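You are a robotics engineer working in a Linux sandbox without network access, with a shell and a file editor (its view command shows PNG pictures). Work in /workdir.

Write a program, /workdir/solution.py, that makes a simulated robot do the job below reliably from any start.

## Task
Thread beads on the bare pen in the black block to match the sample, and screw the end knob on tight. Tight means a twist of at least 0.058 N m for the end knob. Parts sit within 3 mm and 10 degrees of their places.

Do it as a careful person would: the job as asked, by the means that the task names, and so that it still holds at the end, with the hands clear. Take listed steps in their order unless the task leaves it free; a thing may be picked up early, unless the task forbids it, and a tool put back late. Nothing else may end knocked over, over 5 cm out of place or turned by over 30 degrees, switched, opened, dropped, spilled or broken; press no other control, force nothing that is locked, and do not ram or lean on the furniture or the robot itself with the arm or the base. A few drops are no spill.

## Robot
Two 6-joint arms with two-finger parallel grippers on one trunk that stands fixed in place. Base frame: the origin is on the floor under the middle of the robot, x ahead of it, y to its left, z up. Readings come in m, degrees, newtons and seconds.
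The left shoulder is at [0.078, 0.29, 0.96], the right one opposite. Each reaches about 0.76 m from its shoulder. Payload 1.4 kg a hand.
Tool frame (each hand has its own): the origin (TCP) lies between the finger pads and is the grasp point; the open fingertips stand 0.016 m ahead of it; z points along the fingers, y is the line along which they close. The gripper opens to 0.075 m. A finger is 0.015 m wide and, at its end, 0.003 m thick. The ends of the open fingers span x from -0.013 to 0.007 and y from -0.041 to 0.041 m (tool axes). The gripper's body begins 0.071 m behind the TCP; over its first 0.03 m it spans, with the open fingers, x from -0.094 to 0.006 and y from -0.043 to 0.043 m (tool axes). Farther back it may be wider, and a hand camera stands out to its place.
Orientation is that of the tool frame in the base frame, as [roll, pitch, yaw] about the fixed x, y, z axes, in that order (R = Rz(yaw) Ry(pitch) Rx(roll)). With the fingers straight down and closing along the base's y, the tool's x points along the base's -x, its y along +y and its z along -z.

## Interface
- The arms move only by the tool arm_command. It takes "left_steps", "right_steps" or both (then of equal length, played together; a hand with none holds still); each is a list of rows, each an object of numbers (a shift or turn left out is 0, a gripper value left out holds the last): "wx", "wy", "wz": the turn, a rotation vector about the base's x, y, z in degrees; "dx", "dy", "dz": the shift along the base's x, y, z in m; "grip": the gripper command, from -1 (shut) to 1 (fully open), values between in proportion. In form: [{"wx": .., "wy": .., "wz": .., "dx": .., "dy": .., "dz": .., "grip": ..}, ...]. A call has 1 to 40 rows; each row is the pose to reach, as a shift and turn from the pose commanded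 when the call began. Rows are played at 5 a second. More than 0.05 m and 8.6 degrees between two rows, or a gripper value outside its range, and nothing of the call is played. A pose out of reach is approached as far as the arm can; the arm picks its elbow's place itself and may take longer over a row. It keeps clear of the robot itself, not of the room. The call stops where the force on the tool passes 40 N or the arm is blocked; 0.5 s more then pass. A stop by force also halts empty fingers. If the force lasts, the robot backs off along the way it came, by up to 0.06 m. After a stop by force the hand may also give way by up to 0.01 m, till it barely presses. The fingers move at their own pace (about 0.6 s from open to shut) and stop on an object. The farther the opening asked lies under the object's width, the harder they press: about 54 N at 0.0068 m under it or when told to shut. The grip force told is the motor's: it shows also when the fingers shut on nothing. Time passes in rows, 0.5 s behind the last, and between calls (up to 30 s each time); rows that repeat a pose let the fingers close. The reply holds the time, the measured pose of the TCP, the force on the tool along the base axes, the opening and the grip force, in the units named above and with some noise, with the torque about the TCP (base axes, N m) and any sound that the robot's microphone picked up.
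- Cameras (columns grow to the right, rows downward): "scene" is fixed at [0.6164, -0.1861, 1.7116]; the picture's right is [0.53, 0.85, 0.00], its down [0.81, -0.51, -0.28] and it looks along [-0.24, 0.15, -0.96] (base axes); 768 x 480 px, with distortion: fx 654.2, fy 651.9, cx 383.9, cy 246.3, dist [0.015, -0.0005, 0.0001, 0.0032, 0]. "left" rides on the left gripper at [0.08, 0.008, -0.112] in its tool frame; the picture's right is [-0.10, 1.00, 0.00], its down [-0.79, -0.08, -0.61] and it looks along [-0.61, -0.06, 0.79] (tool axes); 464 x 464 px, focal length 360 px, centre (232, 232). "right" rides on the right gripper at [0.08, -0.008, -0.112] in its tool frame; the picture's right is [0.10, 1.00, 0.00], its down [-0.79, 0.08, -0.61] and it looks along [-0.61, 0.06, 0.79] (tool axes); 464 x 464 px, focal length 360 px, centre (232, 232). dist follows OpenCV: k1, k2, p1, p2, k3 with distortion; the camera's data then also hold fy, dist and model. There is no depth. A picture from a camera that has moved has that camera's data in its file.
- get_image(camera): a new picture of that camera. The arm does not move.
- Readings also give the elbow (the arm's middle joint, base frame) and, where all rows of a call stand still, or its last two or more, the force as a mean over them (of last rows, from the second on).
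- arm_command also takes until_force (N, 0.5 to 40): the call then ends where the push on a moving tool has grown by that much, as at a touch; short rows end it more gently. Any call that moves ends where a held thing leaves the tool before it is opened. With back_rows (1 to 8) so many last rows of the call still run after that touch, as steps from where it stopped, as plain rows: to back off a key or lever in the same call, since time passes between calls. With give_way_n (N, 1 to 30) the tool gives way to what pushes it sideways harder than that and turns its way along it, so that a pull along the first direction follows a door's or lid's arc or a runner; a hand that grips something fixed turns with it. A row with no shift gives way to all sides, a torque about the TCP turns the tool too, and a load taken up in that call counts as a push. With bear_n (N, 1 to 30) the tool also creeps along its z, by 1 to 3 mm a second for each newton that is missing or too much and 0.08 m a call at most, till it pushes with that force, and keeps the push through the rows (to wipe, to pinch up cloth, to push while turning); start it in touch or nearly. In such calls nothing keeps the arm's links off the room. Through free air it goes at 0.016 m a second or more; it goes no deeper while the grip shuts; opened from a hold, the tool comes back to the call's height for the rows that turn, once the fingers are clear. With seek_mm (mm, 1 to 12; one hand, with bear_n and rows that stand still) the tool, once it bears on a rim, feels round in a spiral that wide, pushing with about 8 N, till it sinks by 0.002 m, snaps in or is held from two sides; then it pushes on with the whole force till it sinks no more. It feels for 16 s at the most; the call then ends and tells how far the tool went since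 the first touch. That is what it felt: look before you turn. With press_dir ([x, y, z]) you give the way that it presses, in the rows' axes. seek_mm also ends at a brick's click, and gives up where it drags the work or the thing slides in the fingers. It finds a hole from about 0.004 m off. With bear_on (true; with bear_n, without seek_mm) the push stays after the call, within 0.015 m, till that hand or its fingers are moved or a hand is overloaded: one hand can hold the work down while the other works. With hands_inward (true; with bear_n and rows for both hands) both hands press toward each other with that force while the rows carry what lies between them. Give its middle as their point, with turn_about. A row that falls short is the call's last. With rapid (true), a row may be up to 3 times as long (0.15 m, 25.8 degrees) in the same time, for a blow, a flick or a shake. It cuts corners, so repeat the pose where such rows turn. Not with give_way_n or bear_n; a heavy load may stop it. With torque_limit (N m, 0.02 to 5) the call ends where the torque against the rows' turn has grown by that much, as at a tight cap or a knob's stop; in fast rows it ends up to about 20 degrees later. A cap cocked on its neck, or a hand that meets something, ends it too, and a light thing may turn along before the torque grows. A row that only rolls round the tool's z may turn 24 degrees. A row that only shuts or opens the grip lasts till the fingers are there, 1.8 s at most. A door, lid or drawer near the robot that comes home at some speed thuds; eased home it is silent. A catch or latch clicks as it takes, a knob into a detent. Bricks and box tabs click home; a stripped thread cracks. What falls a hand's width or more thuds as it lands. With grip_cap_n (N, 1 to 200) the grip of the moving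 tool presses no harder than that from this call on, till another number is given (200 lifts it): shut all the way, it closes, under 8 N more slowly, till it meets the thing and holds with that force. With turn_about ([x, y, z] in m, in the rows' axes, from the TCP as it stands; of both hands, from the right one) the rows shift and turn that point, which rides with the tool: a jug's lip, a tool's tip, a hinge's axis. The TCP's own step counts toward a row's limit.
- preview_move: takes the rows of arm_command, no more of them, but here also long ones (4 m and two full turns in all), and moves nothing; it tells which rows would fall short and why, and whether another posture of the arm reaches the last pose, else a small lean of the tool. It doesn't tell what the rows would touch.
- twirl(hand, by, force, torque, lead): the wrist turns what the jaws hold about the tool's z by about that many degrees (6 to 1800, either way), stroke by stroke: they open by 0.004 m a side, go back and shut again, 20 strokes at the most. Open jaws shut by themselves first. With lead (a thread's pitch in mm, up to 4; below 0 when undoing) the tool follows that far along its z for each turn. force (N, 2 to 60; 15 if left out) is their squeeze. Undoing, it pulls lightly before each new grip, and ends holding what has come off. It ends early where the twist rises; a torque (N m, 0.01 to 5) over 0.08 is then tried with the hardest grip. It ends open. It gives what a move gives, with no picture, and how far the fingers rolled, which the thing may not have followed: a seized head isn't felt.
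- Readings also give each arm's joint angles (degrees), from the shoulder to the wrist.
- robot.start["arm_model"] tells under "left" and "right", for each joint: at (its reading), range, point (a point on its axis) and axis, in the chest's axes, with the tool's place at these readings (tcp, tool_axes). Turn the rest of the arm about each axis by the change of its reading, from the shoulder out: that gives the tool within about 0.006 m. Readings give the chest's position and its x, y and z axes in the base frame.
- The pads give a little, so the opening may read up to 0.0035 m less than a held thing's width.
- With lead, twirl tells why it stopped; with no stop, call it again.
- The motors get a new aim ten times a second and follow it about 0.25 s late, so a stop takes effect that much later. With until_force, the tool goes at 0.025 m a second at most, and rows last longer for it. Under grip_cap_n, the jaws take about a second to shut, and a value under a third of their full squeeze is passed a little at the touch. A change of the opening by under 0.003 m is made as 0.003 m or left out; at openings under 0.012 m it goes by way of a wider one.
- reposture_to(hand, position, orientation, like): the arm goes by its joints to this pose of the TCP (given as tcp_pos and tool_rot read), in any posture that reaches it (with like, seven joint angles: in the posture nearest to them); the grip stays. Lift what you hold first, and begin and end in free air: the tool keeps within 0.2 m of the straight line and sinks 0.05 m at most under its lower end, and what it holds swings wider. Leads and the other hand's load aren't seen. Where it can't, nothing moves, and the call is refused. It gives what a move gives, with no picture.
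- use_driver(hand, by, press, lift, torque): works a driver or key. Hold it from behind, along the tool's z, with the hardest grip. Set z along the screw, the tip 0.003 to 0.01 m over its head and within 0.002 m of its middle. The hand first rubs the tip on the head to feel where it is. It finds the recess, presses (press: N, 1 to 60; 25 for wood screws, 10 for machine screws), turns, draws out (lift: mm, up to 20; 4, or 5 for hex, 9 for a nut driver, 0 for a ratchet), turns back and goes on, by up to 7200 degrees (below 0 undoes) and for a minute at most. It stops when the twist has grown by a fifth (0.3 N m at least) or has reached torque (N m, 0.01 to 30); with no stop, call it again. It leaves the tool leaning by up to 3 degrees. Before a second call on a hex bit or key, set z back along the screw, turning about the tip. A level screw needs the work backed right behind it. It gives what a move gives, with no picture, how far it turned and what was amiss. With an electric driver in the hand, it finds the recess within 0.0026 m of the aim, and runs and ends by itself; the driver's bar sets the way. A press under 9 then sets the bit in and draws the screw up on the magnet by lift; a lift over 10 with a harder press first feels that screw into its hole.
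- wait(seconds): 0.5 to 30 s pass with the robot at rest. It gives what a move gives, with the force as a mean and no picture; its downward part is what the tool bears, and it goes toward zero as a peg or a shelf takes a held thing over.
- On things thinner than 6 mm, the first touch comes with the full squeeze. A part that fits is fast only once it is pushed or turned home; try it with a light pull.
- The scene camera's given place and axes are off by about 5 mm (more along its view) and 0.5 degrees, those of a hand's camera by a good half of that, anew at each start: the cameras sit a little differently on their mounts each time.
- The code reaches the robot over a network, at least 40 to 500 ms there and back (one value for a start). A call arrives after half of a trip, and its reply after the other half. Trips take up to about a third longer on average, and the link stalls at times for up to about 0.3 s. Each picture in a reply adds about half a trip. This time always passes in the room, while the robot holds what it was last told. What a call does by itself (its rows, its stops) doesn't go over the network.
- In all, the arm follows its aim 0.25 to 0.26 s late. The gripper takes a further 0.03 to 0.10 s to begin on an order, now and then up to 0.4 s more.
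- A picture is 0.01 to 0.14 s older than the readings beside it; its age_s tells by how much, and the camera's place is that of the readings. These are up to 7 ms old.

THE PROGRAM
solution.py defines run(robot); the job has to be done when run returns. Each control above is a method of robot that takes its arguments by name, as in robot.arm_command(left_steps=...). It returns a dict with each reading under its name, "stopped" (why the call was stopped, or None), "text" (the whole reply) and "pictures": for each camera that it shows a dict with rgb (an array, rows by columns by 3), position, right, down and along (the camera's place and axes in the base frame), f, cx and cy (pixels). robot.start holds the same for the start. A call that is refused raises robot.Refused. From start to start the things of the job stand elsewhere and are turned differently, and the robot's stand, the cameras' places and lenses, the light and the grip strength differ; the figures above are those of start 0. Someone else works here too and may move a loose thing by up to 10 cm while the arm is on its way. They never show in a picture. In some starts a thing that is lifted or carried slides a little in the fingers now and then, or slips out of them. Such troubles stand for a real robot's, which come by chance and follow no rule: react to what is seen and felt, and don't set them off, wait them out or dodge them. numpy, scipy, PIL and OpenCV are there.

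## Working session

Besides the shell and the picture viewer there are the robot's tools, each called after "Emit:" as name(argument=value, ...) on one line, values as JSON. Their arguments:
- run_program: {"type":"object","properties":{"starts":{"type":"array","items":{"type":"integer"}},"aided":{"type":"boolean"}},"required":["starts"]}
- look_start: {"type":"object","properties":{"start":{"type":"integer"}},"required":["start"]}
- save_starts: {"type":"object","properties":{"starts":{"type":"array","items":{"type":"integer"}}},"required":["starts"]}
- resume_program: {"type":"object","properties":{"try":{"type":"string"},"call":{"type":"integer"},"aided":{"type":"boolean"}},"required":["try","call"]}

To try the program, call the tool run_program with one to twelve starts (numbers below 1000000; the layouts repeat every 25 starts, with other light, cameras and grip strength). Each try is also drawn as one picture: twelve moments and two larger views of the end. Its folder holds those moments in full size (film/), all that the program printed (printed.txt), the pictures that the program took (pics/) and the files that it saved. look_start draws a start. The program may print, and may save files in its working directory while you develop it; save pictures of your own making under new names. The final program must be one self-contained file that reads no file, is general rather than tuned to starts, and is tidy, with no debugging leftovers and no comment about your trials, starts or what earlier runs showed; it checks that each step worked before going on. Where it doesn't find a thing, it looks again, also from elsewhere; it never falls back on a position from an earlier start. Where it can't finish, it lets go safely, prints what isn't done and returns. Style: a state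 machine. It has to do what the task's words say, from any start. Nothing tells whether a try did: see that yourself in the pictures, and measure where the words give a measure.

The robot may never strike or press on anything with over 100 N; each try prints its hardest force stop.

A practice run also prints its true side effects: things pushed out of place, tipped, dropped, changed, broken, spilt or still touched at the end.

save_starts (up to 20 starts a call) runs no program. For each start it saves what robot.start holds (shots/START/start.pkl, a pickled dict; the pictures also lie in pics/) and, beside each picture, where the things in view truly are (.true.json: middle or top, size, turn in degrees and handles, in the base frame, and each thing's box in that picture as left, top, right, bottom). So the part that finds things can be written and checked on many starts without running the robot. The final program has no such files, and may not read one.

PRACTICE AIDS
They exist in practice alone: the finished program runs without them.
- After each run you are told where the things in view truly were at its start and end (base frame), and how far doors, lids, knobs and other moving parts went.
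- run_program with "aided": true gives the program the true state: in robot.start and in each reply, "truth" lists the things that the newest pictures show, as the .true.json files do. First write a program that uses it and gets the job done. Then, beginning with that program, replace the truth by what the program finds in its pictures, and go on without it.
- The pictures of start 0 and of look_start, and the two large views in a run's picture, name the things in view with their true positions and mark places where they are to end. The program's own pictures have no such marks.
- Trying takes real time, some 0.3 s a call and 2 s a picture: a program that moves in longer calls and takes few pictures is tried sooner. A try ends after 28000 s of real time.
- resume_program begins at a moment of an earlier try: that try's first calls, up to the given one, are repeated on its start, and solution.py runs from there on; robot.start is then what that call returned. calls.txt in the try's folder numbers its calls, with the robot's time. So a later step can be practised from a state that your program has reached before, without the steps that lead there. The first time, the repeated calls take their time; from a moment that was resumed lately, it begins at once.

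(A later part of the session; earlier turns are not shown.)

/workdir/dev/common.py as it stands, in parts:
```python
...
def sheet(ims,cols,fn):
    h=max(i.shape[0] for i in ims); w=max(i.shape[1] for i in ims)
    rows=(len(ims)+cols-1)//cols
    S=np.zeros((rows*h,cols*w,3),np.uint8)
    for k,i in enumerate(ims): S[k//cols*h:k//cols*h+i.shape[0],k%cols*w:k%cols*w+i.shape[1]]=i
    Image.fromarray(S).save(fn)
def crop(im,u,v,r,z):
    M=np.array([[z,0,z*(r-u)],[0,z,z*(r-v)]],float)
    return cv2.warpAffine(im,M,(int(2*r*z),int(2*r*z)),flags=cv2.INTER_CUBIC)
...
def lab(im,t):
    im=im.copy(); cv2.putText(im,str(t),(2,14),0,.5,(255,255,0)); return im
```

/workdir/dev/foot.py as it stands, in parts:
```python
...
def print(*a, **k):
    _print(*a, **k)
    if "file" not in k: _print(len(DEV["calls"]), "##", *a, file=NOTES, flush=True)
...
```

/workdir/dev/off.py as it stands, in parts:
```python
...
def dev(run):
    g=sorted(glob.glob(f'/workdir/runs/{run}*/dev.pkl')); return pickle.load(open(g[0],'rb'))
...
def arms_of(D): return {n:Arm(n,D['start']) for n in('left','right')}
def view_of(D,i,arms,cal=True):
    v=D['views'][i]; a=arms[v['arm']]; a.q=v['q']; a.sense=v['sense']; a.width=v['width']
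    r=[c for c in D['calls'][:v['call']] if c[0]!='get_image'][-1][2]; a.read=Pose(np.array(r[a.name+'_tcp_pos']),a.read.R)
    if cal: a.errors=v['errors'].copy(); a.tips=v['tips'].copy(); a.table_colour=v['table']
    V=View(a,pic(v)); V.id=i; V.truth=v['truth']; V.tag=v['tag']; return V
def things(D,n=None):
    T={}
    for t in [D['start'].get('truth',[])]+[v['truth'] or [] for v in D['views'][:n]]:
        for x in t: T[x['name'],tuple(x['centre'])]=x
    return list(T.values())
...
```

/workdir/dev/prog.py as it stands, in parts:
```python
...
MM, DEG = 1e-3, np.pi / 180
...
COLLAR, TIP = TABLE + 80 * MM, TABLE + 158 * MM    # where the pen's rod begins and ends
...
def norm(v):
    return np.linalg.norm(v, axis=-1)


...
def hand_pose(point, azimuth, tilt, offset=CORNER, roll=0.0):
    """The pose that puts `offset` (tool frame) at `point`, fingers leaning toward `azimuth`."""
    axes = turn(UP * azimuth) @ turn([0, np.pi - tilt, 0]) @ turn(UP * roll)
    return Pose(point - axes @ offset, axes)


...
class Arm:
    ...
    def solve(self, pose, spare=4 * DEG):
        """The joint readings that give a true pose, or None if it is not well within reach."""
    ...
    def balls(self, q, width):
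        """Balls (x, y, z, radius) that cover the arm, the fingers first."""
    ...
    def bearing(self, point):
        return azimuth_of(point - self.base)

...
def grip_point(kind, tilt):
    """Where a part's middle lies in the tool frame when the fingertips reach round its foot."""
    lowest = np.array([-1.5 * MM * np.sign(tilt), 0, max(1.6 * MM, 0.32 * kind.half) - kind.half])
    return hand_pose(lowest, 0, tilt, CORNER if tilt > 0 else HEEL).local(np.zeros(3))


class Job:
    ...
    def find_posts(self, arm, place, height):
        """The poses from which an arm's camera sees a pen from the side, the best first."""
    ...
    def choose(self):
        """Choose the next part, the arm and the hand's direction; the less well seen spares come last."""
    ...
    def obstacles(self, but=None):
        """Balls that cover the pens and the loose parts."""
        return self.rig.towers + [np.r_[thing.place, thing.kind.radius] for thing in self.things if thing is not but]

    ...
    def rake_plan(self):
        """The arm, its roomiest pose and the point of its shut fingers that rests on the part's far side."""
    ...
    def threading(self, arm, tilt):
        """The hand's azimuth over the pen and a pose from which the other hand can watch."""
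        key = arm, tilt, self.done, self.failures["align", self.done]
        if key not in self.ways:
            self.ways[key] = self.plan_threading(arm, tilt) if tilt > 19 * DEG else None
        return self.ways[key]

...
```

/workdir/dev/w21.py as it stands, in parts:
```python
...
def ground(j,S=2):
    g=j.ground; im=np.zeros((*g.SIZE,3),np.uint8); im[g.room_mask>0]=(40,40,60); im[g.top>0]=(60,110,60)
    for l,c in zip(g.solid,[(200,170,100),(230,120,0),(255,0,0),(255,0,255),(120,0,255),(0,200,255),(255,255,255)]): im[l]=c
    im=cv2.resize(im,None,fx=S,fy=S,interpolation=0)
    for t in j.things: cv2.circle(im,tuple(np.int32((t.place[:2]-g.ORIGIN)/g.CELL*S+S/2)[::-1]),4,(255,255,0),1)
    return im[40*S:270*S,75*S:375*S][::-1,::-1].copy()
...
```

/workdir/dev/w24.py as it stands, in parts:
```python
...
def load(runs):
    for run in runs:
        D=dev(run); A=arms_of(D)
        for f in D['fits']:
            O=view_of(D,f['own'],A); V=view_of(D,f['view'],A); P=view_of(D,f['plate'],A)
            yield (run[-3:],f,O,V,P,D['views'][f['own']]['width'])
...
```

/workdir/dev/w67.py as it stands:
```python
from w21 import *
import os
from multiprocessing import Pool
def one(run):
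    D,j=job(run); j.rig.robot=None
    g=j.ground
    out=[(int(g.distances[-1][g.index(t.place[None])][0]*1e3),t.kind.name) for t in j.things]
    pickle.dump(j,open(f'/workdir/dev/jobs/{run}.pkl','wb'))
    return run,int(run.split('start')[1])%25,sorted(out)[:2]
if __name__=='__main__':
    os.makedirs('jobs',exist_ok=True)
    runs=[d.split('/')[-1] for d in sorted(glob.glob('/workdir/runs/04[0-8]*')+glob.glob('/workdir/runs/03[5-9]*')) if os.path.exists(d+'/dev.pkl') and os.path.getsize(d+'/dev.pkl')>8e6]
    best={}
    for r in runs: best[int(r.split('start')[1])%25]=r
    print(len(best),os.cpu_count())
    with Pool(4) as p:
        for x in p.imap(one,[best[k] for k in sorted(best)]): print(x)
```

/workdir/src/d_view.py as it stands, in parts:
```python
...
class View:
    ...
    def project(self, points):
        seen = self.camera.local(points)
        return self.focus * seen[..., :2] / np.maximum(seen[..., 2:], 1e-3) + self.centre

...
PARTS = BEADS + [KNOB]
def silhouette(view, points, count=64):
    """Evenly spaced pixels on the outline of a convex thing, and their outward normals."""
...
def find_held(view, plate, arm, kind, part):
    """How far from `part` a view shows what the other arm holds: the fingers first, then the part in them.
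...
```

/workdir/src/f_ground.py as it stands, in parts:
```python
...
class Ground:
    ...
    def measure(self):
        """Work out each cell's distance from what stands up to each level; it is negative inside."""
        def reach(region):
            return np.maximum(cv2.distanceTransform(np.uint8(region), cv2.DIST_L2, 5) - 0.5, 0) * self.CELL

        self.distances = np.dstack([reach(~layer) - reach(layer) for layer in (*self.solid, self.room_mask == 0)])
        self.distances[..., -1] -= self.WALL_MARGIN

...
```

```bash
cd /workdir/dev && cat > w68.py <<'E'
from off import *
from multiprocessing import Pool
import os
N=[]
prog.note=lambda *a: N.append(a)
def one(run):
    D=dev(run); A=arms_of(D); out=[]
    for f in D.get('fits',[]):
        plate=view_of(D,f['plate'],A); w=view_of(D,f['view'],A); own=view_of(D,f['own'],A)
        kind=[k for k in PARTS if k.name==f['kind']][0]
        try: s=find_held(w,plate,own.arm,kind,f['part'])
        except Trouble as e: out.append((run,f['view'],kind.name,'trouble')); continue
        a=N[-1]
        out.append((run,f['view'],kind.name,a[4],a[5]) if norm(a[4])>3.6 else None)
    return out
if __name__=='__main__':
    runs=[f.split('/')[-1] for r in sys.argv[1:] for f in sorted(glob.glob(f'/workdir/runs/{r}*')) if os.path.exists(f+'/dev.pkl')]
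    R=sum(Pool(2).map(one,runs),[]); print(len(R))
    for r in R:
        if r: print(r)
E
time python3 w68.py 048 045 043 039 035
cat > w69.py <<'E'
from off import *
from multiprocessing import Pool
N=[]
prog.note=lambda *a: N.append(a)
def one(f):
    j=pickle.load(open(f,'rb')); 
    D=None
    j.ground.measure(); j.posts={arm: j.find_posts(arm, j.pen, TIP - 30 * MM) for arm in j.arms}; j.ways={}
    out=[f[5:-4]]
    for j.done in range(7):
        j.tried=[]; t=time.time()
        try:
            st=j.choose()
            if st==j.rake:
                j.rake_plan(); out.append('%s RAKE'%j.kind.name)
            else:
                g=j.grasp; th=j.thing; pose=hand_pose(th.place,g.azimuth,g.tilt,grip_point(th.kind,g.tilt))
                room=j.ground.room(g.arm.balls(g.arm.solve(pose,0),g.opening),j.obstacles(but=th),int(th.raised))
                direct=j.threading(g.arm,g.tilt) is not None
                if room<5*MM or not direct or time.time()-t>4: out.append('%s %s sw %.0f t %.0f room %.1f%s %.1fs'%(j.kind.name,g.arm.name,(g.azimuth-g.arm.bearing(th.place))/DEG,g.tilt/DEG,room*1e3,'' if direct else ' PUT',time.time()-t))
            j.things.remove(j.thing)
        except Trouble as e: out.append('%s !%s'%(j.kind.name,e))
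    return out
if __name__=='__main__':
    for r in Pool(2).imap(one,sorted(glob.glob('jobs/*.pkl'),key=lambda f:int(f[-7:-4])%25)): print(*r,sep=' | ')
E
time python3 w67.py > /dev/null; time python3 w69.py
```

```text
1114
('048_start310', 32, 'gold', 'trouble')
('048_start310', 34, 'gold', 'trouble')
('048_start310', 36, 'gold', 'trouble')
('048_start310', 42, 'purple', array([ 1.66,  0.56, -5.98]), '0.16 0.85')
('048_start310', 44, 'purple', array([ 6.09,  2.03, -1.39]), '0.14 0.70')
('048_start310', 50, 'white', array([-5.28, -1.84, -3.15]), '0.14 0.80')
('048_start310', 52, 'white', 'trouble')
('048_start310', 62, 'pink', array([-3.61, -1.22,  2.08]), '0.37 0.65')
('048_start310', 64, 'pink', array([-2.77, -0.94,  2.12]), '0.40 0.65')
('048_start310', 70, 'teal', array([4.78, 1.66, 3.22]), '0.20 0.81')
('048_start310', 72, 'teal', array([3.64, 1.24, 1.73]), '0.21 0.81')
('048_start310', 74, 'teal', array([5.01, 1.73, 2.19]), '0.23 0.75')
('048_start310', 76, 'teal', array([4.99, 1.71, 2.35]), '0.20 0.81')
('048_start310', 78, 'teal', array([ 1.71,  0.59, -4.74]), '0.23 1.00')
('048_start310', 85, 'gold', array([-0.76, -0.27,  4.59]), '0.17 0.54')
('048_start310', 93, 'knob', array([5.6 , 1.94, 0.83]), '0.54 0.68')
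('048_start312', 40, 'purple', 'trouble')
('048_start312', 42, 'purple', 'trouble')
('048_start312', 44, 'purple', 'trouble')
('048_start312', 87, 'pink', 'trouble')
('048_start312', 89, 'pink', 'trouble')
('048_start312', 95, 'teal', 'trouble')
('048_start312', 97, 'teal', array([-2.88, -0.91,  2.23]), '0.13 0.59')
('048_start315', 52, 'purple', 'trouble')
('048_start315', 54, 'purple', 'trouble')
('048_start315', 60, 'white', array([ 6.71,  3.52, -1.65]), '0.42 0.68')
('048_start315', 62, 'white', array([ 0.49,  0.26, -7.8 ]), '0.44 0.44')
('048_start315', 70, 'pink', array([1.82, 0.93, 3.1 ]), '0.38 0.39')
('048_start315', 76, 'teal', array([7.48, 3.94, 0.73]), '0.11 0.88')
('048_start315', 78, 'teal', 'trouble')
('048_start316', 40, 'purple', 'trouble')
('048_start316', 42, 'purple', 'trouble')
('048_start316', 58, 'pink', 'trouble')
('048_start316', 60, 'pink', 'trouble')
('048_start316', 68, 'teal', 'trouble')
('048_start316', 70, 'teal', 'trouble')
('048_start316', 78, 'gold', array([ 2.19,  1.11, -3.62]), '0.55 0.54')
('048_start317', 32, 'gold', 'trouble')
('048_start317', 48, 'white', 'trouble')
('048_start317', 50, 'white', 'trouble')
('048_start317', 66, 'teal', array([4.88, 1.26, 2.53]), '0.21 0.52')
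('048_start317', 68, 'teal', 'trouble')
('048_start318', 40, 'purple', 'trouble')
('048_start318', 42, 'purple', array([ 5.57,  1.12, -4.3 ]), '0.04 0.71')
('048_start318', 44, 'purple', array([ 3.58,  0.7 , -5.39]), '0.04 0.86')
('048_start318', 50, 'white', 'trouble')
('048_start318', 52, 'white', array([-0.76, -0.15,  7.69]), '0.13 0.74')
('048_start318', 68, 'teal', 'trouble')
('048_start318', 70, 'teal', array([-0.11, -0.02,  5.66]), '0.12 0.70')
('048_start318', 78, 'gold', 'trouble')
('048_start318', 90, 'knob', array([ 0.55,  0.1 , -5.19]), '0.16 0.76')
('048_start319', 32, 'gold', 'trouble')
('048_start319', 34, 'gold', 'trouble')
('048_start319', 40, 'purple', array([ 2.46, -0.23, -2.92]), '0.18 0.83')
('048_start319', 67, 'pink', 'trouble')
('048_start319', 69, 'pink', array([ 1.95, -0.17, -6.55]), '0.27 0.56')
('048_start319', 83, 'gold', 'trouble')
('048_start319', 85, 'gold', 'trouble')
('048_start319', 87, 'gold', 'trouble')
('048_start319', 89, 'gold', 'trouble')
('048_start319', 95, 'knob', array([-3.07,  0.29,  2.3 ]), '0.27 0.85')
('048_start319', 97, 'knob', array([ 4.62, -0.42, -0.5 ]), '0.41 0.70')
('048_start322', 32, 'gold', 'trouble')
('048_start322', 40, 'purple', array([-3.69,  0.1 ,  2.09]), '0.30 1.00')
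('048_start322', 44, 'purple', array([-3.84,  0.08,  1.96]), '0.30 1.00')
('048_start322', 50, 'white', 'trouble')
('048_start322', 87, 'teal', 'trouble')
('048_start322', 89, 'teal', array([ 4.  ,  0.92, -3.97]), '0.11 0.81')
('048_start322', 95, 'gold', 'trouble')
('048_start322', 97, 'gold', array([1.06, 0.24, 5.64]), '0.18 0.70')
('048_start323', 32, 'gold', 'trouble')
('048_start323', 34, 'gold', 'trouble')
('048_start323', 52, 'purple', array([ 5.67, -3.35, -0.25]), '0.14 0.63')
('048_start323', 54, 'purple', 'trouble')
('048_start324', 42, 'purple', 'trouble')
('048_start324', 44, 'purple', array([5.7 , 2.97, 1.16]), '0.23 0.68')
('048_start324', 77, 'teal', 'trouble')
('048_start324', 79, 'teal', 'trouble')
('048_start327', 32, 'gold', 'trouble')
('048_start327', 34, 'gold', 'trouble')
('048_start327', 40, 'purple', array([ 2.34,  0.41, -4.79]), '0.60 0.56')
('048_start327', 42, 'purple', array([ 2.25,  0.39, -3.98]), '0.46 0.60')
('048_start327', 48, 'white', 'trouble')
('048_start327', 66, 'teal', array([ 3.78,  0.67, -3.83]), '0.53 0.78')
('048_start327', 68, 'teal', array([3.86, 0.65, 0.16]), '0.34 0.78')
('048_start327', 74, 'gold', 'trouble')
('048_start327', 76, 'gold', 'trouble')
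('048_start327', 78, 'gold', 'trouble')
('048_start327', 88, 'knob', array([ 6.1 , -1.3 , -0.95]), '0.55 0.50')
('048_start335', 52, 'gold', 'trouble')
('048_start335', 54, 'gold', 'trouble')
('048_start335', 58, 'gold', array([-0.17, -0.06,  3.79]), '0.13 0.77')
('048_start335', 62, 'gold', array([-0.36, -0.14,  3.79]), '0.13 0.71')
('048_start335', 68, 'purple', array([ 1.99,  0.7 , -6.44]), '0.05 0.74')
('048_start335', 70, 'purple', array([ 5.66,  2.01, -1.  ]), '0.07 0.70')
('048_start335', 72, 'purple', array([ 1.55,  0.55, -6.52]), '0.04 0.78')
('048_start335', 74, 'purple', array([ 4.7 ,  1.69, -3.03]), '0.05 0.65')
('048_start335', 76, 'purple', array([ 3.63,  1.31, -3.68]), '0.05 0.70')
('048_start335', 80, 'purple', array([ 6.13,  2.18, -1.17]), '0.07 0.65')
('048_start335', 101, 'white', array([ 4.53,  1.6 , -0.61]), '0.28 0.94')
('048_start335', 113, 'teal', array([ 3.7 ,  1.29, -3.99]), '0.12 0.76')
('048_start335', 115, 'teal', array([ 5.94,  2.11, -0.45]), '0.18 0.71')
('048_start335', 117, 'teal', 'trouble')
('048_start335', 119, 'teal', 'trouble')
('048_start335', 121, 'teal', array([ 1.42,  0.5 , -6.88]), '0.16 0.64')
('048_start335', 140, 'gold', 'trouble')
('048_start335', 148, 'knob', 'trouble')
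('045_start201', 32, 'gold', array([ 2.39, -0.41, -4.44]), '0.20 0.71')
('045_start201', 34, 'gold', array([ 3.72, -0.64, -0.04]), '0.16 0.86')
('045_start201', 42, 'purple', array([ 6.05, -1.06,  5.66]), '0.26 0.45')
('045_start201', 44, 'purple', 'trouble')
('045_start201', 46, 'purple', array([ 6.04, -1.06,  5.54]), '0.25 0.50')
('045_start201', 48, 'purple', 'trouble')
('045_start201', 50, 'purple', array([ 5.02, -0.91,  4.23]), '0.25 0.64')
('045_start201', 52, 'purple', 'trouble')
('045_start201', 54, 'purple', 'trouble')
('045_start201', 60, 'white', array([ 6.42, -1.05, -0.88]), '0.49 1.00')
('045_start201', 62, 'white', array([ 6.54, -1.06, -0.69]), '0.51 1.00')
('045_start201', 68, 'pink', array([ 4.08,  0.58, -1.5 ]), '0.24 0.48')
('045_start201', 70, 'pink', 'trouble')
('045_start201', 76, 'teal', array([ 6.56, -1.14, -0.51]), '0.19 0.58')
('045_start201', 78, 'teal', array([ 6.39, -1.07, -0.72]), '0.19 0.62')
('045_start201', 88, 'gold', 'trouble')
('045_start201', 90, 'gold', 'trouble')
('045_start201', 92, 'gold', 'trouble')
('045_start201', 100, 'knob', array([ 0.82,  0.12, -4.42]), '0.52 0.89')
('045_start202', 32, 'gold', array([ 1.43,  0.24, -3.67]), '0.61 0.84')
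('045_start202', 42, 'purple', array([ 3.49,  0.55, -2.39]), '0.47 0.71')
('045_start202', 56, 'pink', array([-2.7 ,  0.57,  2.59]), '0.35 0.64')
('045_start202', 58, 'pink', array([-2.72,  0.55,  2.75]), '0.35 0.65')
('045_start202', 60, 'pink', array([-2.71,  0.55,  2.81]), '0.36 0.65')
('045_start202', 66, 'teal', array([ 5.55,  0.92, -4.25]), '0.54 0.78')
('045_start202', 74, 'gold', array([ 2.5 ,  0.42, -3.57]), '0.55 0.84')
('045_start202', 76, 'gold', array([ 2.68,  0.39, -3.73]), '0.65 0.80')
('045_start202', 102, 'knob', 'trouble')
('045_start204', 32, 'gold', 'trouble')
('045_start204', 34, 'gold', 'trouble')
('045_start204', 40, 'purple', 'trouble')
('045_start204', 42, 'purple', 'trouble')
('045_start204', 44, 'purple', 'trouble')
('045_start204', 76, 'teal', 'trouble')
('045_start204', 78, 'teal', 'trouble')
('045_start204', 84, 'gold', 'trouble')
('045_start204', 86, 'gold', array([-1.  , -0.32, -4.67]), '0.17 0.70')
('045_start204', 92, 'knob', array([0.03, 0.01, 5.01]), '0.19 0.60')
('045_start205', 32, 'gold', 'trouble')
('045_start205', 40, 'purple', 'trouble')
('045_start205', 42, 'purple', array([ 5.42, -0.39,  2.94]), '0.28 0.74')
('045_start205', 48, 'white', 'trouble')
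('045_start205', 50, 'white', 'trouble')
('045_start205', 52, 'white', array([ 0.61,  0.21, -6.02]), '0.16 0.58')
('045_start205', 54, 'white', 'trouble')
('045_start205', 76, 'gold', 'trouble')
('045_start205', 78, 'gold', array([-3.53, -1.54, -4.32]), '0.11 0.62')
('045_start206', 32, 'gold', 'trouble')
('045_start206', 42, 'purple', array([4.85, 1.04, 4.27]), '0.26 0.70')
('045_start206', 44, 'purple', array([5.12, 1.07, 4.64]), '0.24 0.57')
('045_start206', 46, 'purple', 'trouble')
('045_start206', 52, 'white', array([-3.51, -0.78, -2.94]), '0.49 0.70')
('045_start206', 68, 'teal', 'trouble')
('045_start206', 70, 'teal', array([-5.67,  1.63,  3.43]), '0.14 0.94')
('045_start206', 72, 'teal', array([ 4.11, -1.18, -0.61]), '0.18 0.71')
('045_start206', 78, 'gold', array([-3.59, -0.78, -4.33]), '0.13 0.70')
('045_start206', 80, 'gold', 'trouble')
('045_start206', 82, 'gold', array([-0.1 , -0.02,  5.79]), '0.14 0.59')
('045_start206', 84, 'gold', 'trouble')
('045_start209', 32, 'gold', 'trouble')
('045_start209', 34, 'gold', 'trouble')
('045_start209', 40, 'purple', 'trouble')
('045_start209', 42, 'purple', 'trouble')
('045_start209', 48, 'white', 'trouble')
('045_start209', 50, 'white', 'trouble')
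('045_start209', 52, 'white', 'trouble')
('045_start209', 72, 'teal', 'trouble')
('045_start209', 74, 'teal', 'trouble')
('045_start209', 82, 'gold', 'trouble')
('045_start209', 84, 'gold', 'trouble')
('045_start209', 90, 'knob', array([-6.62,  3.05, -4.29]), '0.18 0.62')
('045_start209', 92, 'knob', 'trouble')
('045_start211', 32, 'gold', array([-0.98, -0.36,  4.27]), '0.11 0.64')
('045_start211', 50, 'white', 'trouble')
('045_start211', 54, 'white', 'trouble')
('045_start211', 60, 'pink', array([-2.65,  0.6 ,  2.41]), '0.36 0.65')
('045_start211', 68, 'teal', array([5.78, 2.11, 2.66]), '0.22 0.92')
('045_start211', 78, 'gold', 'trouble')
('045_start211', 86, 'knob', array([ 1.5 ,  0.54, -3.69]), '0.48 0.92')
('045_start232', 34, 'gold', 'trouble')
('045_start232', 40, 'purple', 'trouble')
('045_start232', 42, 'purple', 'trouble')
('045_start232', 44, 'purple', 'trouble')
('045_start232', 50, 'white', 'trouble')
('045_start232', 68, 'teal', array([ 2.05,  0.5 , -6.48]), '0.23 0.72')
('045_start232', 70, 'teal', array([ 4.53,  1.08, -2.64]), '0.23 0.78')
('045_start232', 99, 'gold', array([ 1.7 ,  0.25, -4.07]), '0.44 0.74')
('045_start232', 101, 'gold', array([ 2.25,  0.34, -3.88]), '0.53 0.74')
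('045_start232', 103, 'gold', 'trouble')
('045_start232', 105, 'gold', array([ 1.93,  0.29, -4.34]), '0.48 0.78')
('045_start232', 108, 'gold', array([5.84, 0.95, 2.26]), '0.16 0.70')
('045_start232', 110, 'gold', array([ 1.66,  0.26, -4.49]), '0.16 0.83')
('045_start232', 112, 'gold', 'trouble')
('045_start232', 114, 'gold', 'trouble')
('045_start232', 120, 'knob', array([5.86, 0.94, 0.09]), '0.62 0.92')
('045_start232', 122, 'knob', array([ 2.73,  0.4 , -2.5 ]), '0.61 0.92')
('045_start235', 32, 'gold', 'trouble')
('045_start235', 34, 'gold', array([-0.42, -0.16,  5.61]), '0.17 0.70')
('045_start235', 36, 'gold', array([-2.8 , -1.05,  2.35]), '0.17 0.96')
('045_start235', 50, 'white', array([ 3.37,  1.18, -5.21]), '0.30 0.80')
('045_start235', 52, 'white', array([ 2.54,  0.9 , -2.4 ]), '0.48 0.67')
('045_start235', 56, 'white', array([ 2.96,  1.04, -4.2 ]), '0.46 0.81')
('045_start235', 62, 'pink', array([-2.68, -0.92,  2.65]), '0.42 0.69')
('045_start235', 64, 'pink', array([-2.44, -0.83,  2.66]), '0.40 0.69')
('045_start235', 72, 'teal', array([ 0.11,  0.04, -6.41]), '0.18 0.84')
('045_start235', 90, 'gold', 'trouble')
('045_start235', 92, 'gold', 'trouble')
('045_start235', 94, 'gold', 'trouble')
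('045_start235', 100, 'knob', array([ 1.91,  0.66, -5.  ]), '0.47 0.88')
('045_start239', 32, 'gold', array([ 0.08, -0.02,  4.18]), '0.18 0.65')
('045_start239', 42, 'purple', array([ 3.14,  0.76, -5.15]), '0.49 0.79')
('045_start239', 58, 'pink', 'trouble')
('045_start239', 60, 'pink', 'trouble')
('045_start239', 76, 'gold', 'trouble')
('045_start239', 124, 'knob', array([7.49, 1.81, 3.3 ]), '0.56 0.75')
('045_start239', 126, 'knob', array([2.7 , 0.67, 5.42]), '0.58 0.75')
('045_start240', 42, 'purple', 'trouble')
('045_start240', 44, 'purple', 'trouble')
('045_start240', 46, 'purple', 'trouble')
('045_start240', 48, 'purple', 'trouble')
('045_start240', 81, 'teal', 'trouble')
('045_start240', 83, 'teal', 'trouble')
('045_start260', 32, 'gold', 'trouble')
('045_start260', 34, 'gold', 'trouble')
('045_start260', 40, 'purple', array([ 4.41, -1.56,  2.16]), '0.25 0.79')
('045_start260', 42, 'purple', array([ 3.84, -1.36, -3.04]), '0.26 0.79')
('045_start260', 44, 'purple', array([ 2.83, -0.99,  2.05]), '0.20 0.84')
('045_start260', 52, 'white', 'trouble')
('045_start260', 68, 'teal', array([ 5.91, -2.13,  2.34]), '0.21 0.52')
('045_start260', 70, 'teal', array([ 5.88, -2.14,  2.51]), '0.21 0.62')
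('045_start260', 72, 'teal', 'trouble')
('045_start260', 81, 'gold', 'trouble')
('045_start260', 89, 'knob', array([ 2.92, -1.05, -3.1 ]), '0.55 0.79')
('045_start260', 91, 'knob', array([ 2.72, -0.97, -2.8 ]), '0.53 0.96')
('043_start132', 43, 'gold', array([ 3.48, -0.67, -0.88]), '0.19 0.74')
('043_start132', 45, 'gold', array([ 3.24, -0.58, -2.8 ]), '0.17 0.74')
('043_start132', 81, 'white', array([ 3.29,  0.75, -2.23]), '0.51 0.92')
('043_start132', 87, 'pink', 'trouble')
('043_start132', 89, 'pink', array([ 2.79,  0.65, -6.62]), '0.23 0.47')
('043_start132', 91, 'pink', 'trouble')
('043_start132', 93, 'pink', array([ 3.64,  0.85, -5.33]), '0.23 0.49')
('043_start132', 101, 'teal', array([ 3.71,  0.87, -3.99]), '0.54 0.79')
('043_start132', 103, 'teal', array([7.13, 1.64, 2.62]), '0.28 0.47')
('043_start132', 109, 'gold', array([ 4.28,  0.61, -0.27]), '0.50 0.82')
('043_start132', 111, 'gold', array([ 1.45,  0.19, -3.96]), '0.60 0.86')
('043_start132', 113, 'gold', array([ 3.63,  0.47, -2.5 ]), '0.54 0.82')
('043_start132', 115, 'gold', array([ 3.16,  0.41, -2.79]), '0.56 0.86')
('043_start132', 119, 'gold', array([ 3.15,  0.41, -2.54]), '0.54 0.90')
('043_start132', 121, 'gold', array([ 4.15,  0.53, -0.45]), '0.54 0.82')
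< truncated lines 258-370 >
....97, 3.69]), '0.18 0.53')
('039_start110', 80, 'teal', array([3.12, 1.06, 1.82]), '0.16 0.78')
('039_start110', 98, 'gold', 'trouble')
('039_start110', 100, 'gold', array([-0.18, -0.07,  5.58]), '0.15 0.72')
('039_start110', 106, 'knob', array([6.78, 2.42, 1.15]), '0.58 0.80')
('039_start113', 32, 'gold', 'trouble')
('039_start113', 48, 'white', array([ 3.76, -0.64, -2.72]), '0.40 0.85')
('039_start113', 52, 'white', array([ 4.99, -0.84, -1.46]), '0.49 0.85')
('039_start113', 58, 'pink', 'trouble')
('039_start113', 60, 'pink', 'trouble')
('039_start113', 70, 'teal', array([ 6.43, -1.09,  3.45]), '0.22 0.63')
('039_start113', 76, 'gold', array([ 3.59, -0.61, -2.49]), '0.17 0.77')
('039_start113', 78, 'gold', array([ 2.88, -0.51, -2.81]), '0.19 0.81')
('039_start113', 80, 'gold', array([ 2.41, -0.42, -3.67]), '0.19 0.69')
('039_start125', 48, 'white', array([ 7.77, -0.82,  1.41]), '0.41 1.00')
('039_start125', 50, 'white', array([ 8.  , -0.78,  1.25]), '0.41 1.00')
('039_start125', 56, 'pink', array([-3.3 ,  0.35,  2.94]), '0.40 0.69')
('039_start125', 58, 'pink', array([-2.57,  0.25,  2.76]), '0.26 0.71')
('039_start125', 83, 'gold', array([ 4.61, -0.51, -1.98]), '0.17 0.86')
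('039_start125', 85, 'gold', array([ 6.49, -0.65,  3.36]), '0.18 0.64')
('039_start125', 91, 'knob', array([ 3.27, -0.38, -2.3 ]), '0.57 0.78')
('039_start128', 32, 'gold', 'trouble')
('039_start128', 34, 'gold', 'trouble')
('039_start128', 52, 'purple', 'trouble')
('039_start128', 54, 'purple', 'trouble')
('039_start128', 56, 'purple', 'trouble')
('039_start128', 62, 'white', array([ 3.22, -1.03, -4.34]), '0.23 0.69')
('039_start128', 78, 'teal', array([ 1.37, -0.43,  4.29]), '0.02 0.82')
('039_start128', 80, 'teal', array([ 1.26, -0.38,  6.17]), '0.04 0.86')
('039_start128', 82, 'teal', array([-3.29,  1.01, -1.72]), '0.05 0.95')
('039_start128', 84, 'teal', array([-8.26,  2.53, -2.14]), '0.02 0.71')
('039_start128', 86, 'teal', array([ 1.8 , -0.55, -7.66]), '0.23 0.59')
('039_start128', 92, 'gold', 'trouble')
('039_start128', 94, 'gold', array([-4.08,  2.12, -0.21]), '0.11 0.71')
('039_start128', 100, 'knob', array([ 4.35, -1.38, -4.8 ]), '0.26 0.92')
('039_start130', 40, 'purple', array([ 4.08, -0.29,  2.44]), '0.28 0.75')
('039_start130', 42, 'purple', array([ 6.22, -0.41,  4.34]), '0.27 0.55')
('039_start130', 48, 'white', array([ 3.25,  1.09, -5.57]), '0.17 0.55')
('039_start130', 50, 'white', 'trouble')
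('039_start130', 56, 'pink', array([-2.75,  0.21,  2.94]), '0.38 0.64')
('039_start130', 58, 'pink', array([-2.75,  0.18,  3.11]), '0.35 0.61')
('039_start130', 76, 'teal', array([-7.56, -2.54, -2.08]), '0.17 0.62')
('039_start130', 78, 'teal', 'trouble')
('039_start130', 84, 'gold', 'trouble')
('039_start130', 86, 'gold', array([-4.5 , -1.93, -3.13]), '0.11 0.60')
('039_start130', 92, 'knob', array([ 3.96, -0.28, -1.01]), '0.52 0.54')
('039_start130', 94, 'knob', array([ 3.95, -0.27, -0.69]), '0.50 0.57')
('039_start131', 42, 'purple', 'trouble')
('039_start131', 44, 'purple', array([6.97, 1.49, 1.49]), '0.15 0.62')
('039_start131', 46, 'purple', array([ 6.03,  1.25, -0.68]), '0.23 0.71')
('039_start131', 48, 'purple', array([ 3.99,  0.82, -3.32]), '0.19 0.81')
('039_start131', 54, 'white', array([ 3.4 ,  0.75, -4.18]), '0.52 0.87')
('039_start131', 87, 'teal', 'trouble')
('039_start131', 89, 'teal', 'trouble')
('039_start131', 91, 'teal', 'trouble')
('039_start131', 97, 'gold', array([-0.1 , -0.02, -4.04]), '0.18 0.88')
('039_start131', 99, 'gold', array([-0.27, -0.06, -4.18]), '0.18 0.88')
('039_start131', 101, 'gold', 'trouble')
('039_start132', 32, 'gold', array([ 2.93,  0.71, -2.42]), '0.59 0.70')
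('039_start132', 34, 'gold', array([ 2.58,  0.61, -2.84]), '0.59 0.70')
('039_start132', 48, 'white', array([ 3.63,  0.9 , -2.48]), '0.57 1.00')
('039_start132', 50, 'white', array([ 3.38,  0.83, -2.33]), '0.57 0.94')
('039_start132', 52, 'white', array([ 3.61,  0.87, -2.34]), '0.58 0.95')
('039_start132', 58, 'pink', 'trouble')
('039_start132', 60, 'pink', 'trouble')
('039_start132', 85, 'gold', array([ 2.58,  0.39, -2.97]), '0.59 0.83')
('039_start132', 87, 'gold', array([ 1.67,  0.25, -3.24]), '0.59 0.87')
('039_start132', 93, 'knob', array([ 4.49,  1.06, -3.3 ]), '0.56 0.83')
('039_start132', 95, 'knob', array([ 3.66,  0.85, -4.98]), '0.51 0.65')
('039_start133', 40, 'purple', array([ 5.73,  1.83, -1.36]), '0.21 0.78')
('039_start133', 42, 'purple', array([6.02, 1.91, 1.31]), '0.21 0.94')
('039_start133', 58, 'pink', array([7.75, 2.41, 0.42]), '0.40 0.73')
('039_start133', 68, 'teal', array([-3.05, -0.96,  2.16]), '0.23 0.75')
('039_start135', 32, 'gold', array([-1.42, -0.5 , -3.9 ]), '0.17 0.76')
('039_start135', 42, 'purple', array([-4.99, -1.83,  3.01]), '0.14 1.00')
('039_start135', 44, 'purple', array([-4.99, -1.84,  3.01]), '0.14 1.00')
('039_start135', 58, 'pink', array([-3.57, -1.28,  1.95]), '0.39 0.61')
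('039_start135', 60, 'pink', array([-3.42, -1.17,  1.53]), '0.39 0.61')
('039_start135', 68, 'teal', array([ 4.28,  1.48, -5.17]), '0.05 0.78')
('039_start135', 77, 'gold', 'trouble')
('039_start135', 79, 'gold', array([0.45, 0.15, 7.15]), '0.13 0.58')
('039_start135', 87, 'knob', array([6.32, 2.2 , 1.58]), '0.52 0.72')
('039_start138', 32, 'gold', array([-3.38, -0.79, -7.34]), '0.14 0.60')
('039_start138', 40, 'purple', array([ 6.05, -1.05,  4.16]), '0.17 0.62')
('039_start138', 42, 'purple', array([-0.48,  0.08, -7.89]), '0.11 0.76')
('039_start138', 44, 'purple', 'trouble')
('039_start138', 46, 'purple', array([ 3.09, -0.55, -5.62]), '0.11 0.76')
('039_start138', 64, 'white', array([ 1.21,  0.16, -5.52]), '0.57 0.67')
('039_start138', 66, 'white', array([ 4.16,  0.52, -3.13]), '0.62 0.71')
('039_start138', 80, 'teal', array([ 2.68, -0.46, -5.69]), '0.09 0.71')
('039_start138', 82, 'teal', array([ 0.18, -0.03, -5.74]), '0.15 0.75')
('039_start138', 84, 'teal', array([-6.02,  1.02, -0.98]), '0.04 1.00')
('039_start138', 90, 'gold', array([ 3.46, -0.61, -3.47]), '0.12 0.78')
('039_start138', 96, 'knob', array([ 2.51, -0.43, -3.11]), '0.38 0.80')
('039_start160', 32, 'gold', 'trouble')
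('039_start160', 52, 'purple', array([5.91, 2.09, 3.69]), '0.21 0.58')
('039_start160', 74, 'white', array([ 4.1 , -1.77, -2.91]), '0.33 0.41')
('039_start160', 76, 'white', 'trouble')
('039_start160', 78, 'white', array([ 4.66, -2.02, -1.94]), '0.53 0.50')
('039_start160', 92, 'teal', array([5.52, 1.95, 4.56]), '0.20 0.70')
('039_start160', 94, 'teal', array([-5.81, -2.06,  2.41]), '0.20 1.00')
('039_start160', 96, 'teal', array([5.55, 1.93, 4.39]), '0.21 0.75')
('039_start160', 114, 'gold', 'trouble')
('039_start160', 116, 'gold', 'trouble')
('039_start160', 118, 'gold', 'trouble')
('039_start185', 40, 'purple', array([-5.03, -1.8 ,  3.01]), '0.13 1.00')
('039_start185', 42, 'purple', array([-4.68, -1.65,  2.99]), '0.11 0.95')
('039_start185', 44, 'purple', array([-4.71, -1.65,  2.99]), '0.11 1.00')
('039_start185', 50, 'white', array([ 1.67,  0.61, -3.17]), '0.52 0.67')
('039_start185', 74, 'teal', array([-7.45, -2.67, -2.88]), '0.14 0.89')
('039_start185', 76, 'teal', 'trouble')
('039_start185', 83, 'gold', 'trouble')
('039_start185', 85, 'gold', 'trouble')
('035_start110', 32, 'gold', 'trouble')
('035_start110', 40, 'purple', array([ 5.31,  1.84, -1.9 ]), '0.14 0.73')
('035_start110', 42, 'purple', array([ 4.41,  1.48, -2.16]), '0.14 0.77')
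('035_start110', 44, 'purple', array([-6.87, -2.35, -2.29]), '0.16 1.00')
('035_start110', 50, 'white', 'trouble')
('035_start110', 52, 'white', 'trouble')
('035_start110', 66, 'teal', array([5.96, 2.1 , 3.42]), '0.14 0.71')
('035_start110', 68, 'teal', array([ 3.93,  1.32, -4.13]), '0.16 0.93')
('035_start126', 32, 'gold', 'trouble')
('035_start126', 61, 'white', 'trouble')
('035_start126', 69, 'pink', 'trouble')
('035_start126', 71, 'pink', 'trouble')
('035_start126', 77, 'teal', array([ 2.88,  0.73, -3.95]), '0.53 0.59')
('035_start126', 79, 'teal', array([ 2.49,  0.57, -3.57]), '0.53 0.64')
('035_start126', 81, 'teal', array([ 2.63,  0.61, -3.55]), '0.51 0.65')
('035_start126', 87, 'gold', 'trouble')
('035_start126', 89, 'gold', 'trouble')
('035_start127', 32, 'gold', 'trouble')
('035_start127', 34, 'gold', 'trouble')
('035_start127', 36, 'gold', 'trouble')
('035_start127', 50, 'white', array([ 4.06, -0.87, -2.25]), '0.39 0.95')
('035_start127', 52, 'white', array([ 4.27, -0.85, -2.75]), '0.45 0.90')
('035_start127', 74, 'gold', 'trouble')
('035_start127', 76, 'gold', 'trouble')
('035_start127', 88, 'knob', array([ 1.42, -0.29,  4.68]), '0.18 0.68')
('035_start129', 40, 'purple', array([ 2.49,  0.87, -4.8 ]), '0.22 0.56')
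('035_start129', 42, 'purple', 'trouble')
('035_start129', 64, 'teal', 'trouble')
('035_start129', 66, 'teal', 'trouble')
('035_start129', 72, 'gold', 'trouble')
('035_start134', 34, 'gold', 'trouble')
('035_start134', 40, 'purple', array([ 5.52, -2.53,  0.37]), '0.18 0.54')
('035_start134', 42, 'purple', array([ 1.8, -0.8, -5.7]), '0.11 0.67')
('035_start134', 48, 'white', 'trouble')
('035_start134', 50, 'white', 'trouble')
('035_start134', 77, 'teal', 'trouble')
('035_start134', 84, 'teal', 'trouble')
('035_start134', 90, 'gold', 'trouble')
('035_start134', 92, 'gold', array([3.53, 0.92, 0.2 ]), '0.13 0.85')
('035_start134', 94, 'gold', array([0.93, 0.24, 4.23]), '0.13 0.73')
('035_start134', 96, 'gold', 'trouble')
('035_start135', 32, 'gold', array([0.04, 0.01, 3.67]), '0.15 0.87')
('035_start135', 34, 'gold', 'trouble')
('035_start135', 40, 'purple', array([-5.13, -1.85,  2.47]), '0.16 1.00')
('035_start135', 42, 'purple', array([-5.31, -1.83,  2.65]), '0.16 1.00')
('035_start135', 44, 'purple', array([-4.45, -1.54,  3.36]), '0.16 0.94')
('035_start135', 54, 'white', array([-4.36, -1.53, -2.67]), '0.14 0.78')
('035_start135', 64, 'pink', array([-2.92, -1.01,  2.16]), '0.39 0.63')
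('035_start135', 70, 'teal', 'trouble')
('035_start135', 72, 'teal', array([ 6.04,  2.1 , -1.49]), '0.14 0.67')
('035_start135', 74, 'teal', array([ 5.2,  1.8, -2.8]), '0.15 0.71')
('035_start135', 78, 'teal', array([7.14, 2.44, 0.63]), '0.15 0.62')
('035_start136', 32, 'gold', 'trouble')
('035_start136', 48, 'white', 'trouble')
('035_start136', 50, 'white', 'trouble')
('035_start136', 52, 'white', 'trouble')
('035_start136', 66, 'teal', array([6.53, 2.43, 3.35]), '0.20 0.53')
('035_start136', 70, 'teal', 'trouble')
('035_start136', 72, 'teal', array([6.49, 2.41, 3.68]), '0.18 0.53')
('035_start136', 76, 'teal', array([6.68, 2.43, 3.36]), '0.22 0.50')
('035_start136', 107, 'gold', 'trouble')
('035_start137', 42, 'purple', array([-4.74, -1.42, -3.55]), '0.07 0.67')
('035_start137', 44, 'purple', 'trouble')
('035_start137', 50, 'white', array([ 9.03,  2.76, -5.01]), '0.62 0.78')
('035_start137', 60, 'pink', 'trouble')
('035_start137', 62, 'pink', 'trouble')
('035_start137', 64, 'pink', 'trouble')
('035_start137', 72, 'teal', 'trouble')
('035_start137', 74, 'teal', 'trouble')
('035_start137', 76, 'teal', 'trouble')
('035_start141', 32, 'gold', 'trouble')
('035_start141', 36, 'gold', array([ 3.24,  1.74, -2.88]), '0.42 0.58')
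('035_start141', 44, 'purple', 'trouble')
('035_start141', 46, 'purple', 'trouble')
('035_start141', 68, 'teal', 'trouble')
('035_start141', 70, 'teal', 'trouble')
('035_start141', 76, 'gold', 'trouble')
('035_start141', 78, 'gold', 'trouble')
('035_start142', 40, 'purple', 'trouble')
('035_start142', 42, 'purple', 'trouble')
('035_start142', 48, 'white', 'trouble')
('035_start142', 50, 'white', array([ 5.06, -2.28, -3.93]), '0.33 0.52')
('035_start142', 56, 'pink', array([-3.62,  1.66,  2.62]), '0.39 0.56')
('035_start142', 60, 'pink', array([ 3.55, -1.62,  1.14]), '0.41 0.56')
('035_start142', 64, 'pink', array([ 4.15, -1.9 ,  1.01]), '0.39 0.56')
('035_start142', 70, 'teal', array([3.89, 1.07, 1.42]), '0.14 0.62')
('035_start142', 72, 'teal', array([4.1 , 1.14, 1.58]), '0.18 0.62')
('035_start144', 32, 'gold', 'trouble')
('035_start144', 34, 'gold', 'trouble')
('035_start144', 42, 'purple', array([-0.18,  0.01, -7.17]), '0.15 0.70')
('035_start144', 44, 'purple', array([ 1.06, -0.08, -6.7 ]), '0.15 0.70')
('035_start144', 50, 'white', 'trouble')
('035_start144', 52, 'white', 'trouble')
('035_start144', 58, 'pink', array([-1.8 ,  0.15,  3.3 ]), '0.26 0.66')
('035_start144', 60, 'pink', array([-1.54,  0.12,  3.32]), '0.30 0.58')
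('035_start144', 66, 'teal', 'trouble')
('035_start144', 68, 'teal', 'trouble')
('035_start144', 74, 'gold', 'trouble')
('035_start144', 76, 'gold', 'trouble')
('035_start148', 32, 'gold', 'trouble')
('035_start148', 34, 'gold', array([-2.43,  1.43, -2.28]), '0.14 0.65')
('035_start148', 40, 'purple', 'trouble')
('035_start148', 60, 'white', 'trouble')
('035_start148', 62, 'white', 'trouble')
('035_start148', 76, 'teal', 'trouble')
('035_start148', 78, 'teal', 'trouble')
('035_start148', 84, 'gold', 'trouble')
('035_start148', 86, 'gold', 'trouble')
('035_start148', 92, 'knob', array([ 3.48,  0.91, -1.95]), '0.52 0.78')
('035_start148', 96, 'knob', array([ 2.43,  0.62, -2.88]), '0.48 0.75')
('035_start148', 100, 'knob', array([ 2.98,  0.76, -2.31]), '0.49 0.79')
('035_start148', 104, 'knob', array([ 3.38,  0.87, -2.44]), '0.48 0.75')
('035_start148', 107, 'knob', array([ 2.53,  0.62, -2.76]), '0.50 0.75')
('035_start148', 111, 'knob', array([ 2.45,  0.55, -2.87]), '0.53 0.75')
('035_start148', 113, 'knob', array([ 3.03,  0.68, -2.4 ]), '0.51 0.78')
('035_start148', 117, 'knob', array([ 2.98,  0.7 , -1.93]), '0.49 0.79')
('035_start148', 119, 'knob', array([ 2.66,  0.64, -2.57]), '0.51 0.83')
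('035_start148', 122, 'knob', array([ 4.81,  0.79, -0.71]), '0.57 0.83')
('035_start148', 132, 'knob', array([ 2.52,  0.37, -4.99]), '0.51 0.83')
('035_start148', 134, 'knob', array([ 2.63,  0.38, -4.42]), '0.46 0.78')
039_start125
045_start201
048_start327
039_start128
045_start204
045_start205
045_start206
045_start232
043_start133 | teal right sw 10 t -30 room 10.2 PUT 0.4s
045_start209 | pink left sw -20 t 40 room 3.7 0.2s
048_start335 | gold !no gold is in view | gold !no gold is in view
045_start211
048_start312 | gold right sw 0 t -30 room 16.6 PUT 0.4s
039_start138
045_start239
048_start315 | gold right sw 0 t -20 room 10.9 PUT 0.3s
048_start316
048_start317 | gold left sw -30 t 40 room -4.2 0.7s
048_start318
048_start319
043_start145
043_start146
048_start322
048_start323 | purple left sw -75 t 25 room 0.9 2.0s
048_start324
real	0m54.190s
user	1m43.927s
sys	0m2.108s
multiprocessing.pool.RemoteTraceback: 
"""
Traceback (most recent call last):
  File "/workdir/dev/w67.py", line 7, in one
    out=[(int(g.distances[-1][g.index(t.place[None])][0]*1e3),t.kind.name) for t in j.things]
              ~~~~~~~~~~~~~~~^^^^^^^^^^^^^^^^^^^^^^^^
IndexError: index 238 is out of bounds for axis 1 with size 7
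"""

The above exception was the direct cause of the following exception:

Traceback (most recent call last):
  File "/workdir/dev/w67.py", line 17, in <module>
    for x in p.imap(one,[best[k] for k in sorted(best)]): print(x)
             ~~~~~~^^^^^^^^^^^^^^^^^^^^^^^^^^^^^^^^^^^^^
IndexError: index 238 is out of bounds for axis 1 with size 7

real	0m19.251s
user	0m36.460s
sys	0m1.195s

real	1m33.310s
user	2m55.542s
sys	0m0.217s
```

```bash
cd /workdir/dev && sed -i "s/        kind=\[k for k in PARTS/        own.arm.read=own.read; kind=[k for k in PARTS/" w68.py && python3 w68.py 048 045 043 039 035 | head -20 | cut -c1-150; sed -i 's/g.distances\[-1\]\[g.index(t.place\[None\])\]/g.distances[...,-1][g.index(t.place[None])]/' w67.py; python3 w67.py 2>&1 | tail -1; python3 w69.py 2>&1 | grep '|' | head -30
```

```text
1114
('048_start312', 50, 'white', array([0.15, 0.05, 4.93]), '0.96 0.81')
('048_start312', 54, 'white', array([-0.06, -0.02,  5.12]), '0.96 0.84')
('048_start312', 56, 'white', array([0.15, 0.05, 4.93]), '0.96 0.81')
('048_start324', 58, 'pink', array([ 3.19,  1.69, -5.64]), '0.75 0.77')
('048_start324', 60, 'pink', array([ 3.16,  1.71, -5.81]), '0.81 0.79')
('048_start324', 62, 'pink', array([ 3.11,  1.69, -5.36]), '0.83 0.76')
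('048_start324', 64, 'pink', array([ 3.16,  1.72, -5.81]), '0.82 0.76')
('048_start324', 66, 'pink', array([ 2.96,  1.6 , -5.61]), '0.81 0.79')
('043_start149', 56, 'pink', array([ 2.36,  1.22, -6.36]), '0.75 0.79')
('043_start149', 58, 'pink', array([ 2.62,  1.39, -5.91]), '0.78 0.79')
('043_start149', 60, 'pink', array([ 2.81,  1.5 , -5.69]), '0.85 0.79')
('048_start324', 24, [(123, 'white'), (170, 'yellow')])
043_start133 | teal right sw 10 t -30 room 10.2 PUT 0.4s
045_start209 | pink left sw -20 t 40 room 3.7 0.2s
048_start335 | gold right sw 0 t 42 room 2.5 1.1s | gold RAKE
048_start312 | gold right sw 0 t -30 room 16.6 PUT 0.4s
048_start315 | gold right sw 0 t -20 room 10.9 PUT 0.3s
048_start317 | gold left sw -30 t 40 room -4.2 0.7s
048_start323 | purple left sw -80 t 25 room -0.6 2.3s
```

```bash
cd /workdir/dev && cat > w70.py <<'E'
from off import *
N=[]
prog.note=lambda *a: N.append(a)
ims=[]
for run,vid in [('048_start324',58),('048_start324',66),('043_start149',56),('048_start323',52),('048_start312',50)]:
    D=dev(run); A=arms_of(D); f=[f for f in D['fits'] if f['view']==vid][0]
    plate=view_of(D,f['plate'],A); w=view_of(D,f['view'],A); own=view_of(D,f['own'],A); own.arm.read=own.read
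    kind=[k for k in PARTS if k.name==f['kind']][0]
    s=find_held(w,plate,own.arm,kind,f['part']); print(run,vid,N[-1][3:],f['part']*1e3,[t['centre'] for t in w.truth+own.truth if kind.name in t['name']],own.arm.width)
    u=w.project(f['part']); im=crop(w.rgb,*u,40,5)
    for p,c in ((f['part'],(0,255,0)),(f['part']+s,(255,0,0))):
        r=silhouette(w,p+kind.points)[0]; cv2.polylines(im,[np.int32((r-u+40)*5)],True,c,1)
    ims.append(lab(im,run))
sheet(ims,5,'a.png')
E
python3 w70.py; grep -A8 'sight .* pink' ../runs/048_start324/notes.txt | head -20
```

```text
048_start324 58 (array([-2.36, -1.24,  4.33]), array([ 3.19,  1.69, -5.64]), '0.75 0.77') [ 439.65 -287.54  913.07] [[0.439, -0.284, 0.913], [0.439, -0.284, 0.913]] 0.0205
048_start324 66 (array([-1.56, -0.84,  4.88]), array([ 2.96,  1.6 , -5.61]), '0.81 0.79') [ 438.96 -282.13  911.32] [[0.439, -0.278, 0.912], [0.439, -0.278, 0.912]] 0.0205
043_start149 56 (array([-2.45, -1.27,  5.57]), array([ 2.36,  1.22, -6.36]), '0.75 0.79') [ 439.75 -288.63  912.31] [[0.439, -0.286, 0.912], [0.439, -0.286, 0.912]] 0.0204
048_start323 52 (array([-1.03,  0.61,  0.51]), array([-0.09,  0.05, -0.67]), '1.00 0.30') [559.75 111.61 914.47] [[0.564, 0.106, 0.911], [0.564, 0.106, 0.911]] 0.0137
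048_start312 50 (array([-1.06, -0.34,  1.38]), array([0.15, 0.05, 4.93]), '0.96 0.81') [ 428.21 -282.15  908.79] [[0.439, -0.283, 0.916], [0.439, -0.283, 0.916]] 0.014
160   sight 54 pink [ 226.9 -209.8  748.5] 0.98 0.53 [5.4 3. ]
161     land [-1.4  1.1 -0.2] [-1.1  1.1  0. ]
162     land [-0.5 -0.1 -0.7] [ 0.4 -0.1  0. ]
163     touch 0.77 743.7 [-1.0, 1.2, 0.6]
164     touch 0.86 741.7 [-0.7, 0.0, 3.0]
165     touch 0.16 741.5 [-0.5, 0.7, 5.3]
166   sight 55 pink [ 227.8 -212.3  750. ] 1.00 0.59 [ 0.2 -0. ]
167     land [-0.8  1.3  1. ] [-2.2  1.3  0. ]
168     land [ 0.6  0.1 -0.6] [1.6 0.1 0. ]
169     land [-1.  -0.2  0.1] [-1.1 -0.2  0. ]
171   thread 70.0 134.1872734287543 2.404682207688112 0.3117892631234264
175     land [0.5 1.4 0.4] [0.5 1.4 0. ]
177    58 part [-2.6 -1.4  4.8] [-0.3 -0.1 -1.1] 0.75 0.40
177   seated 56 white [-1.1 -0.6 -0.9] 0.77
177    58 rod -2.2 0.090
```

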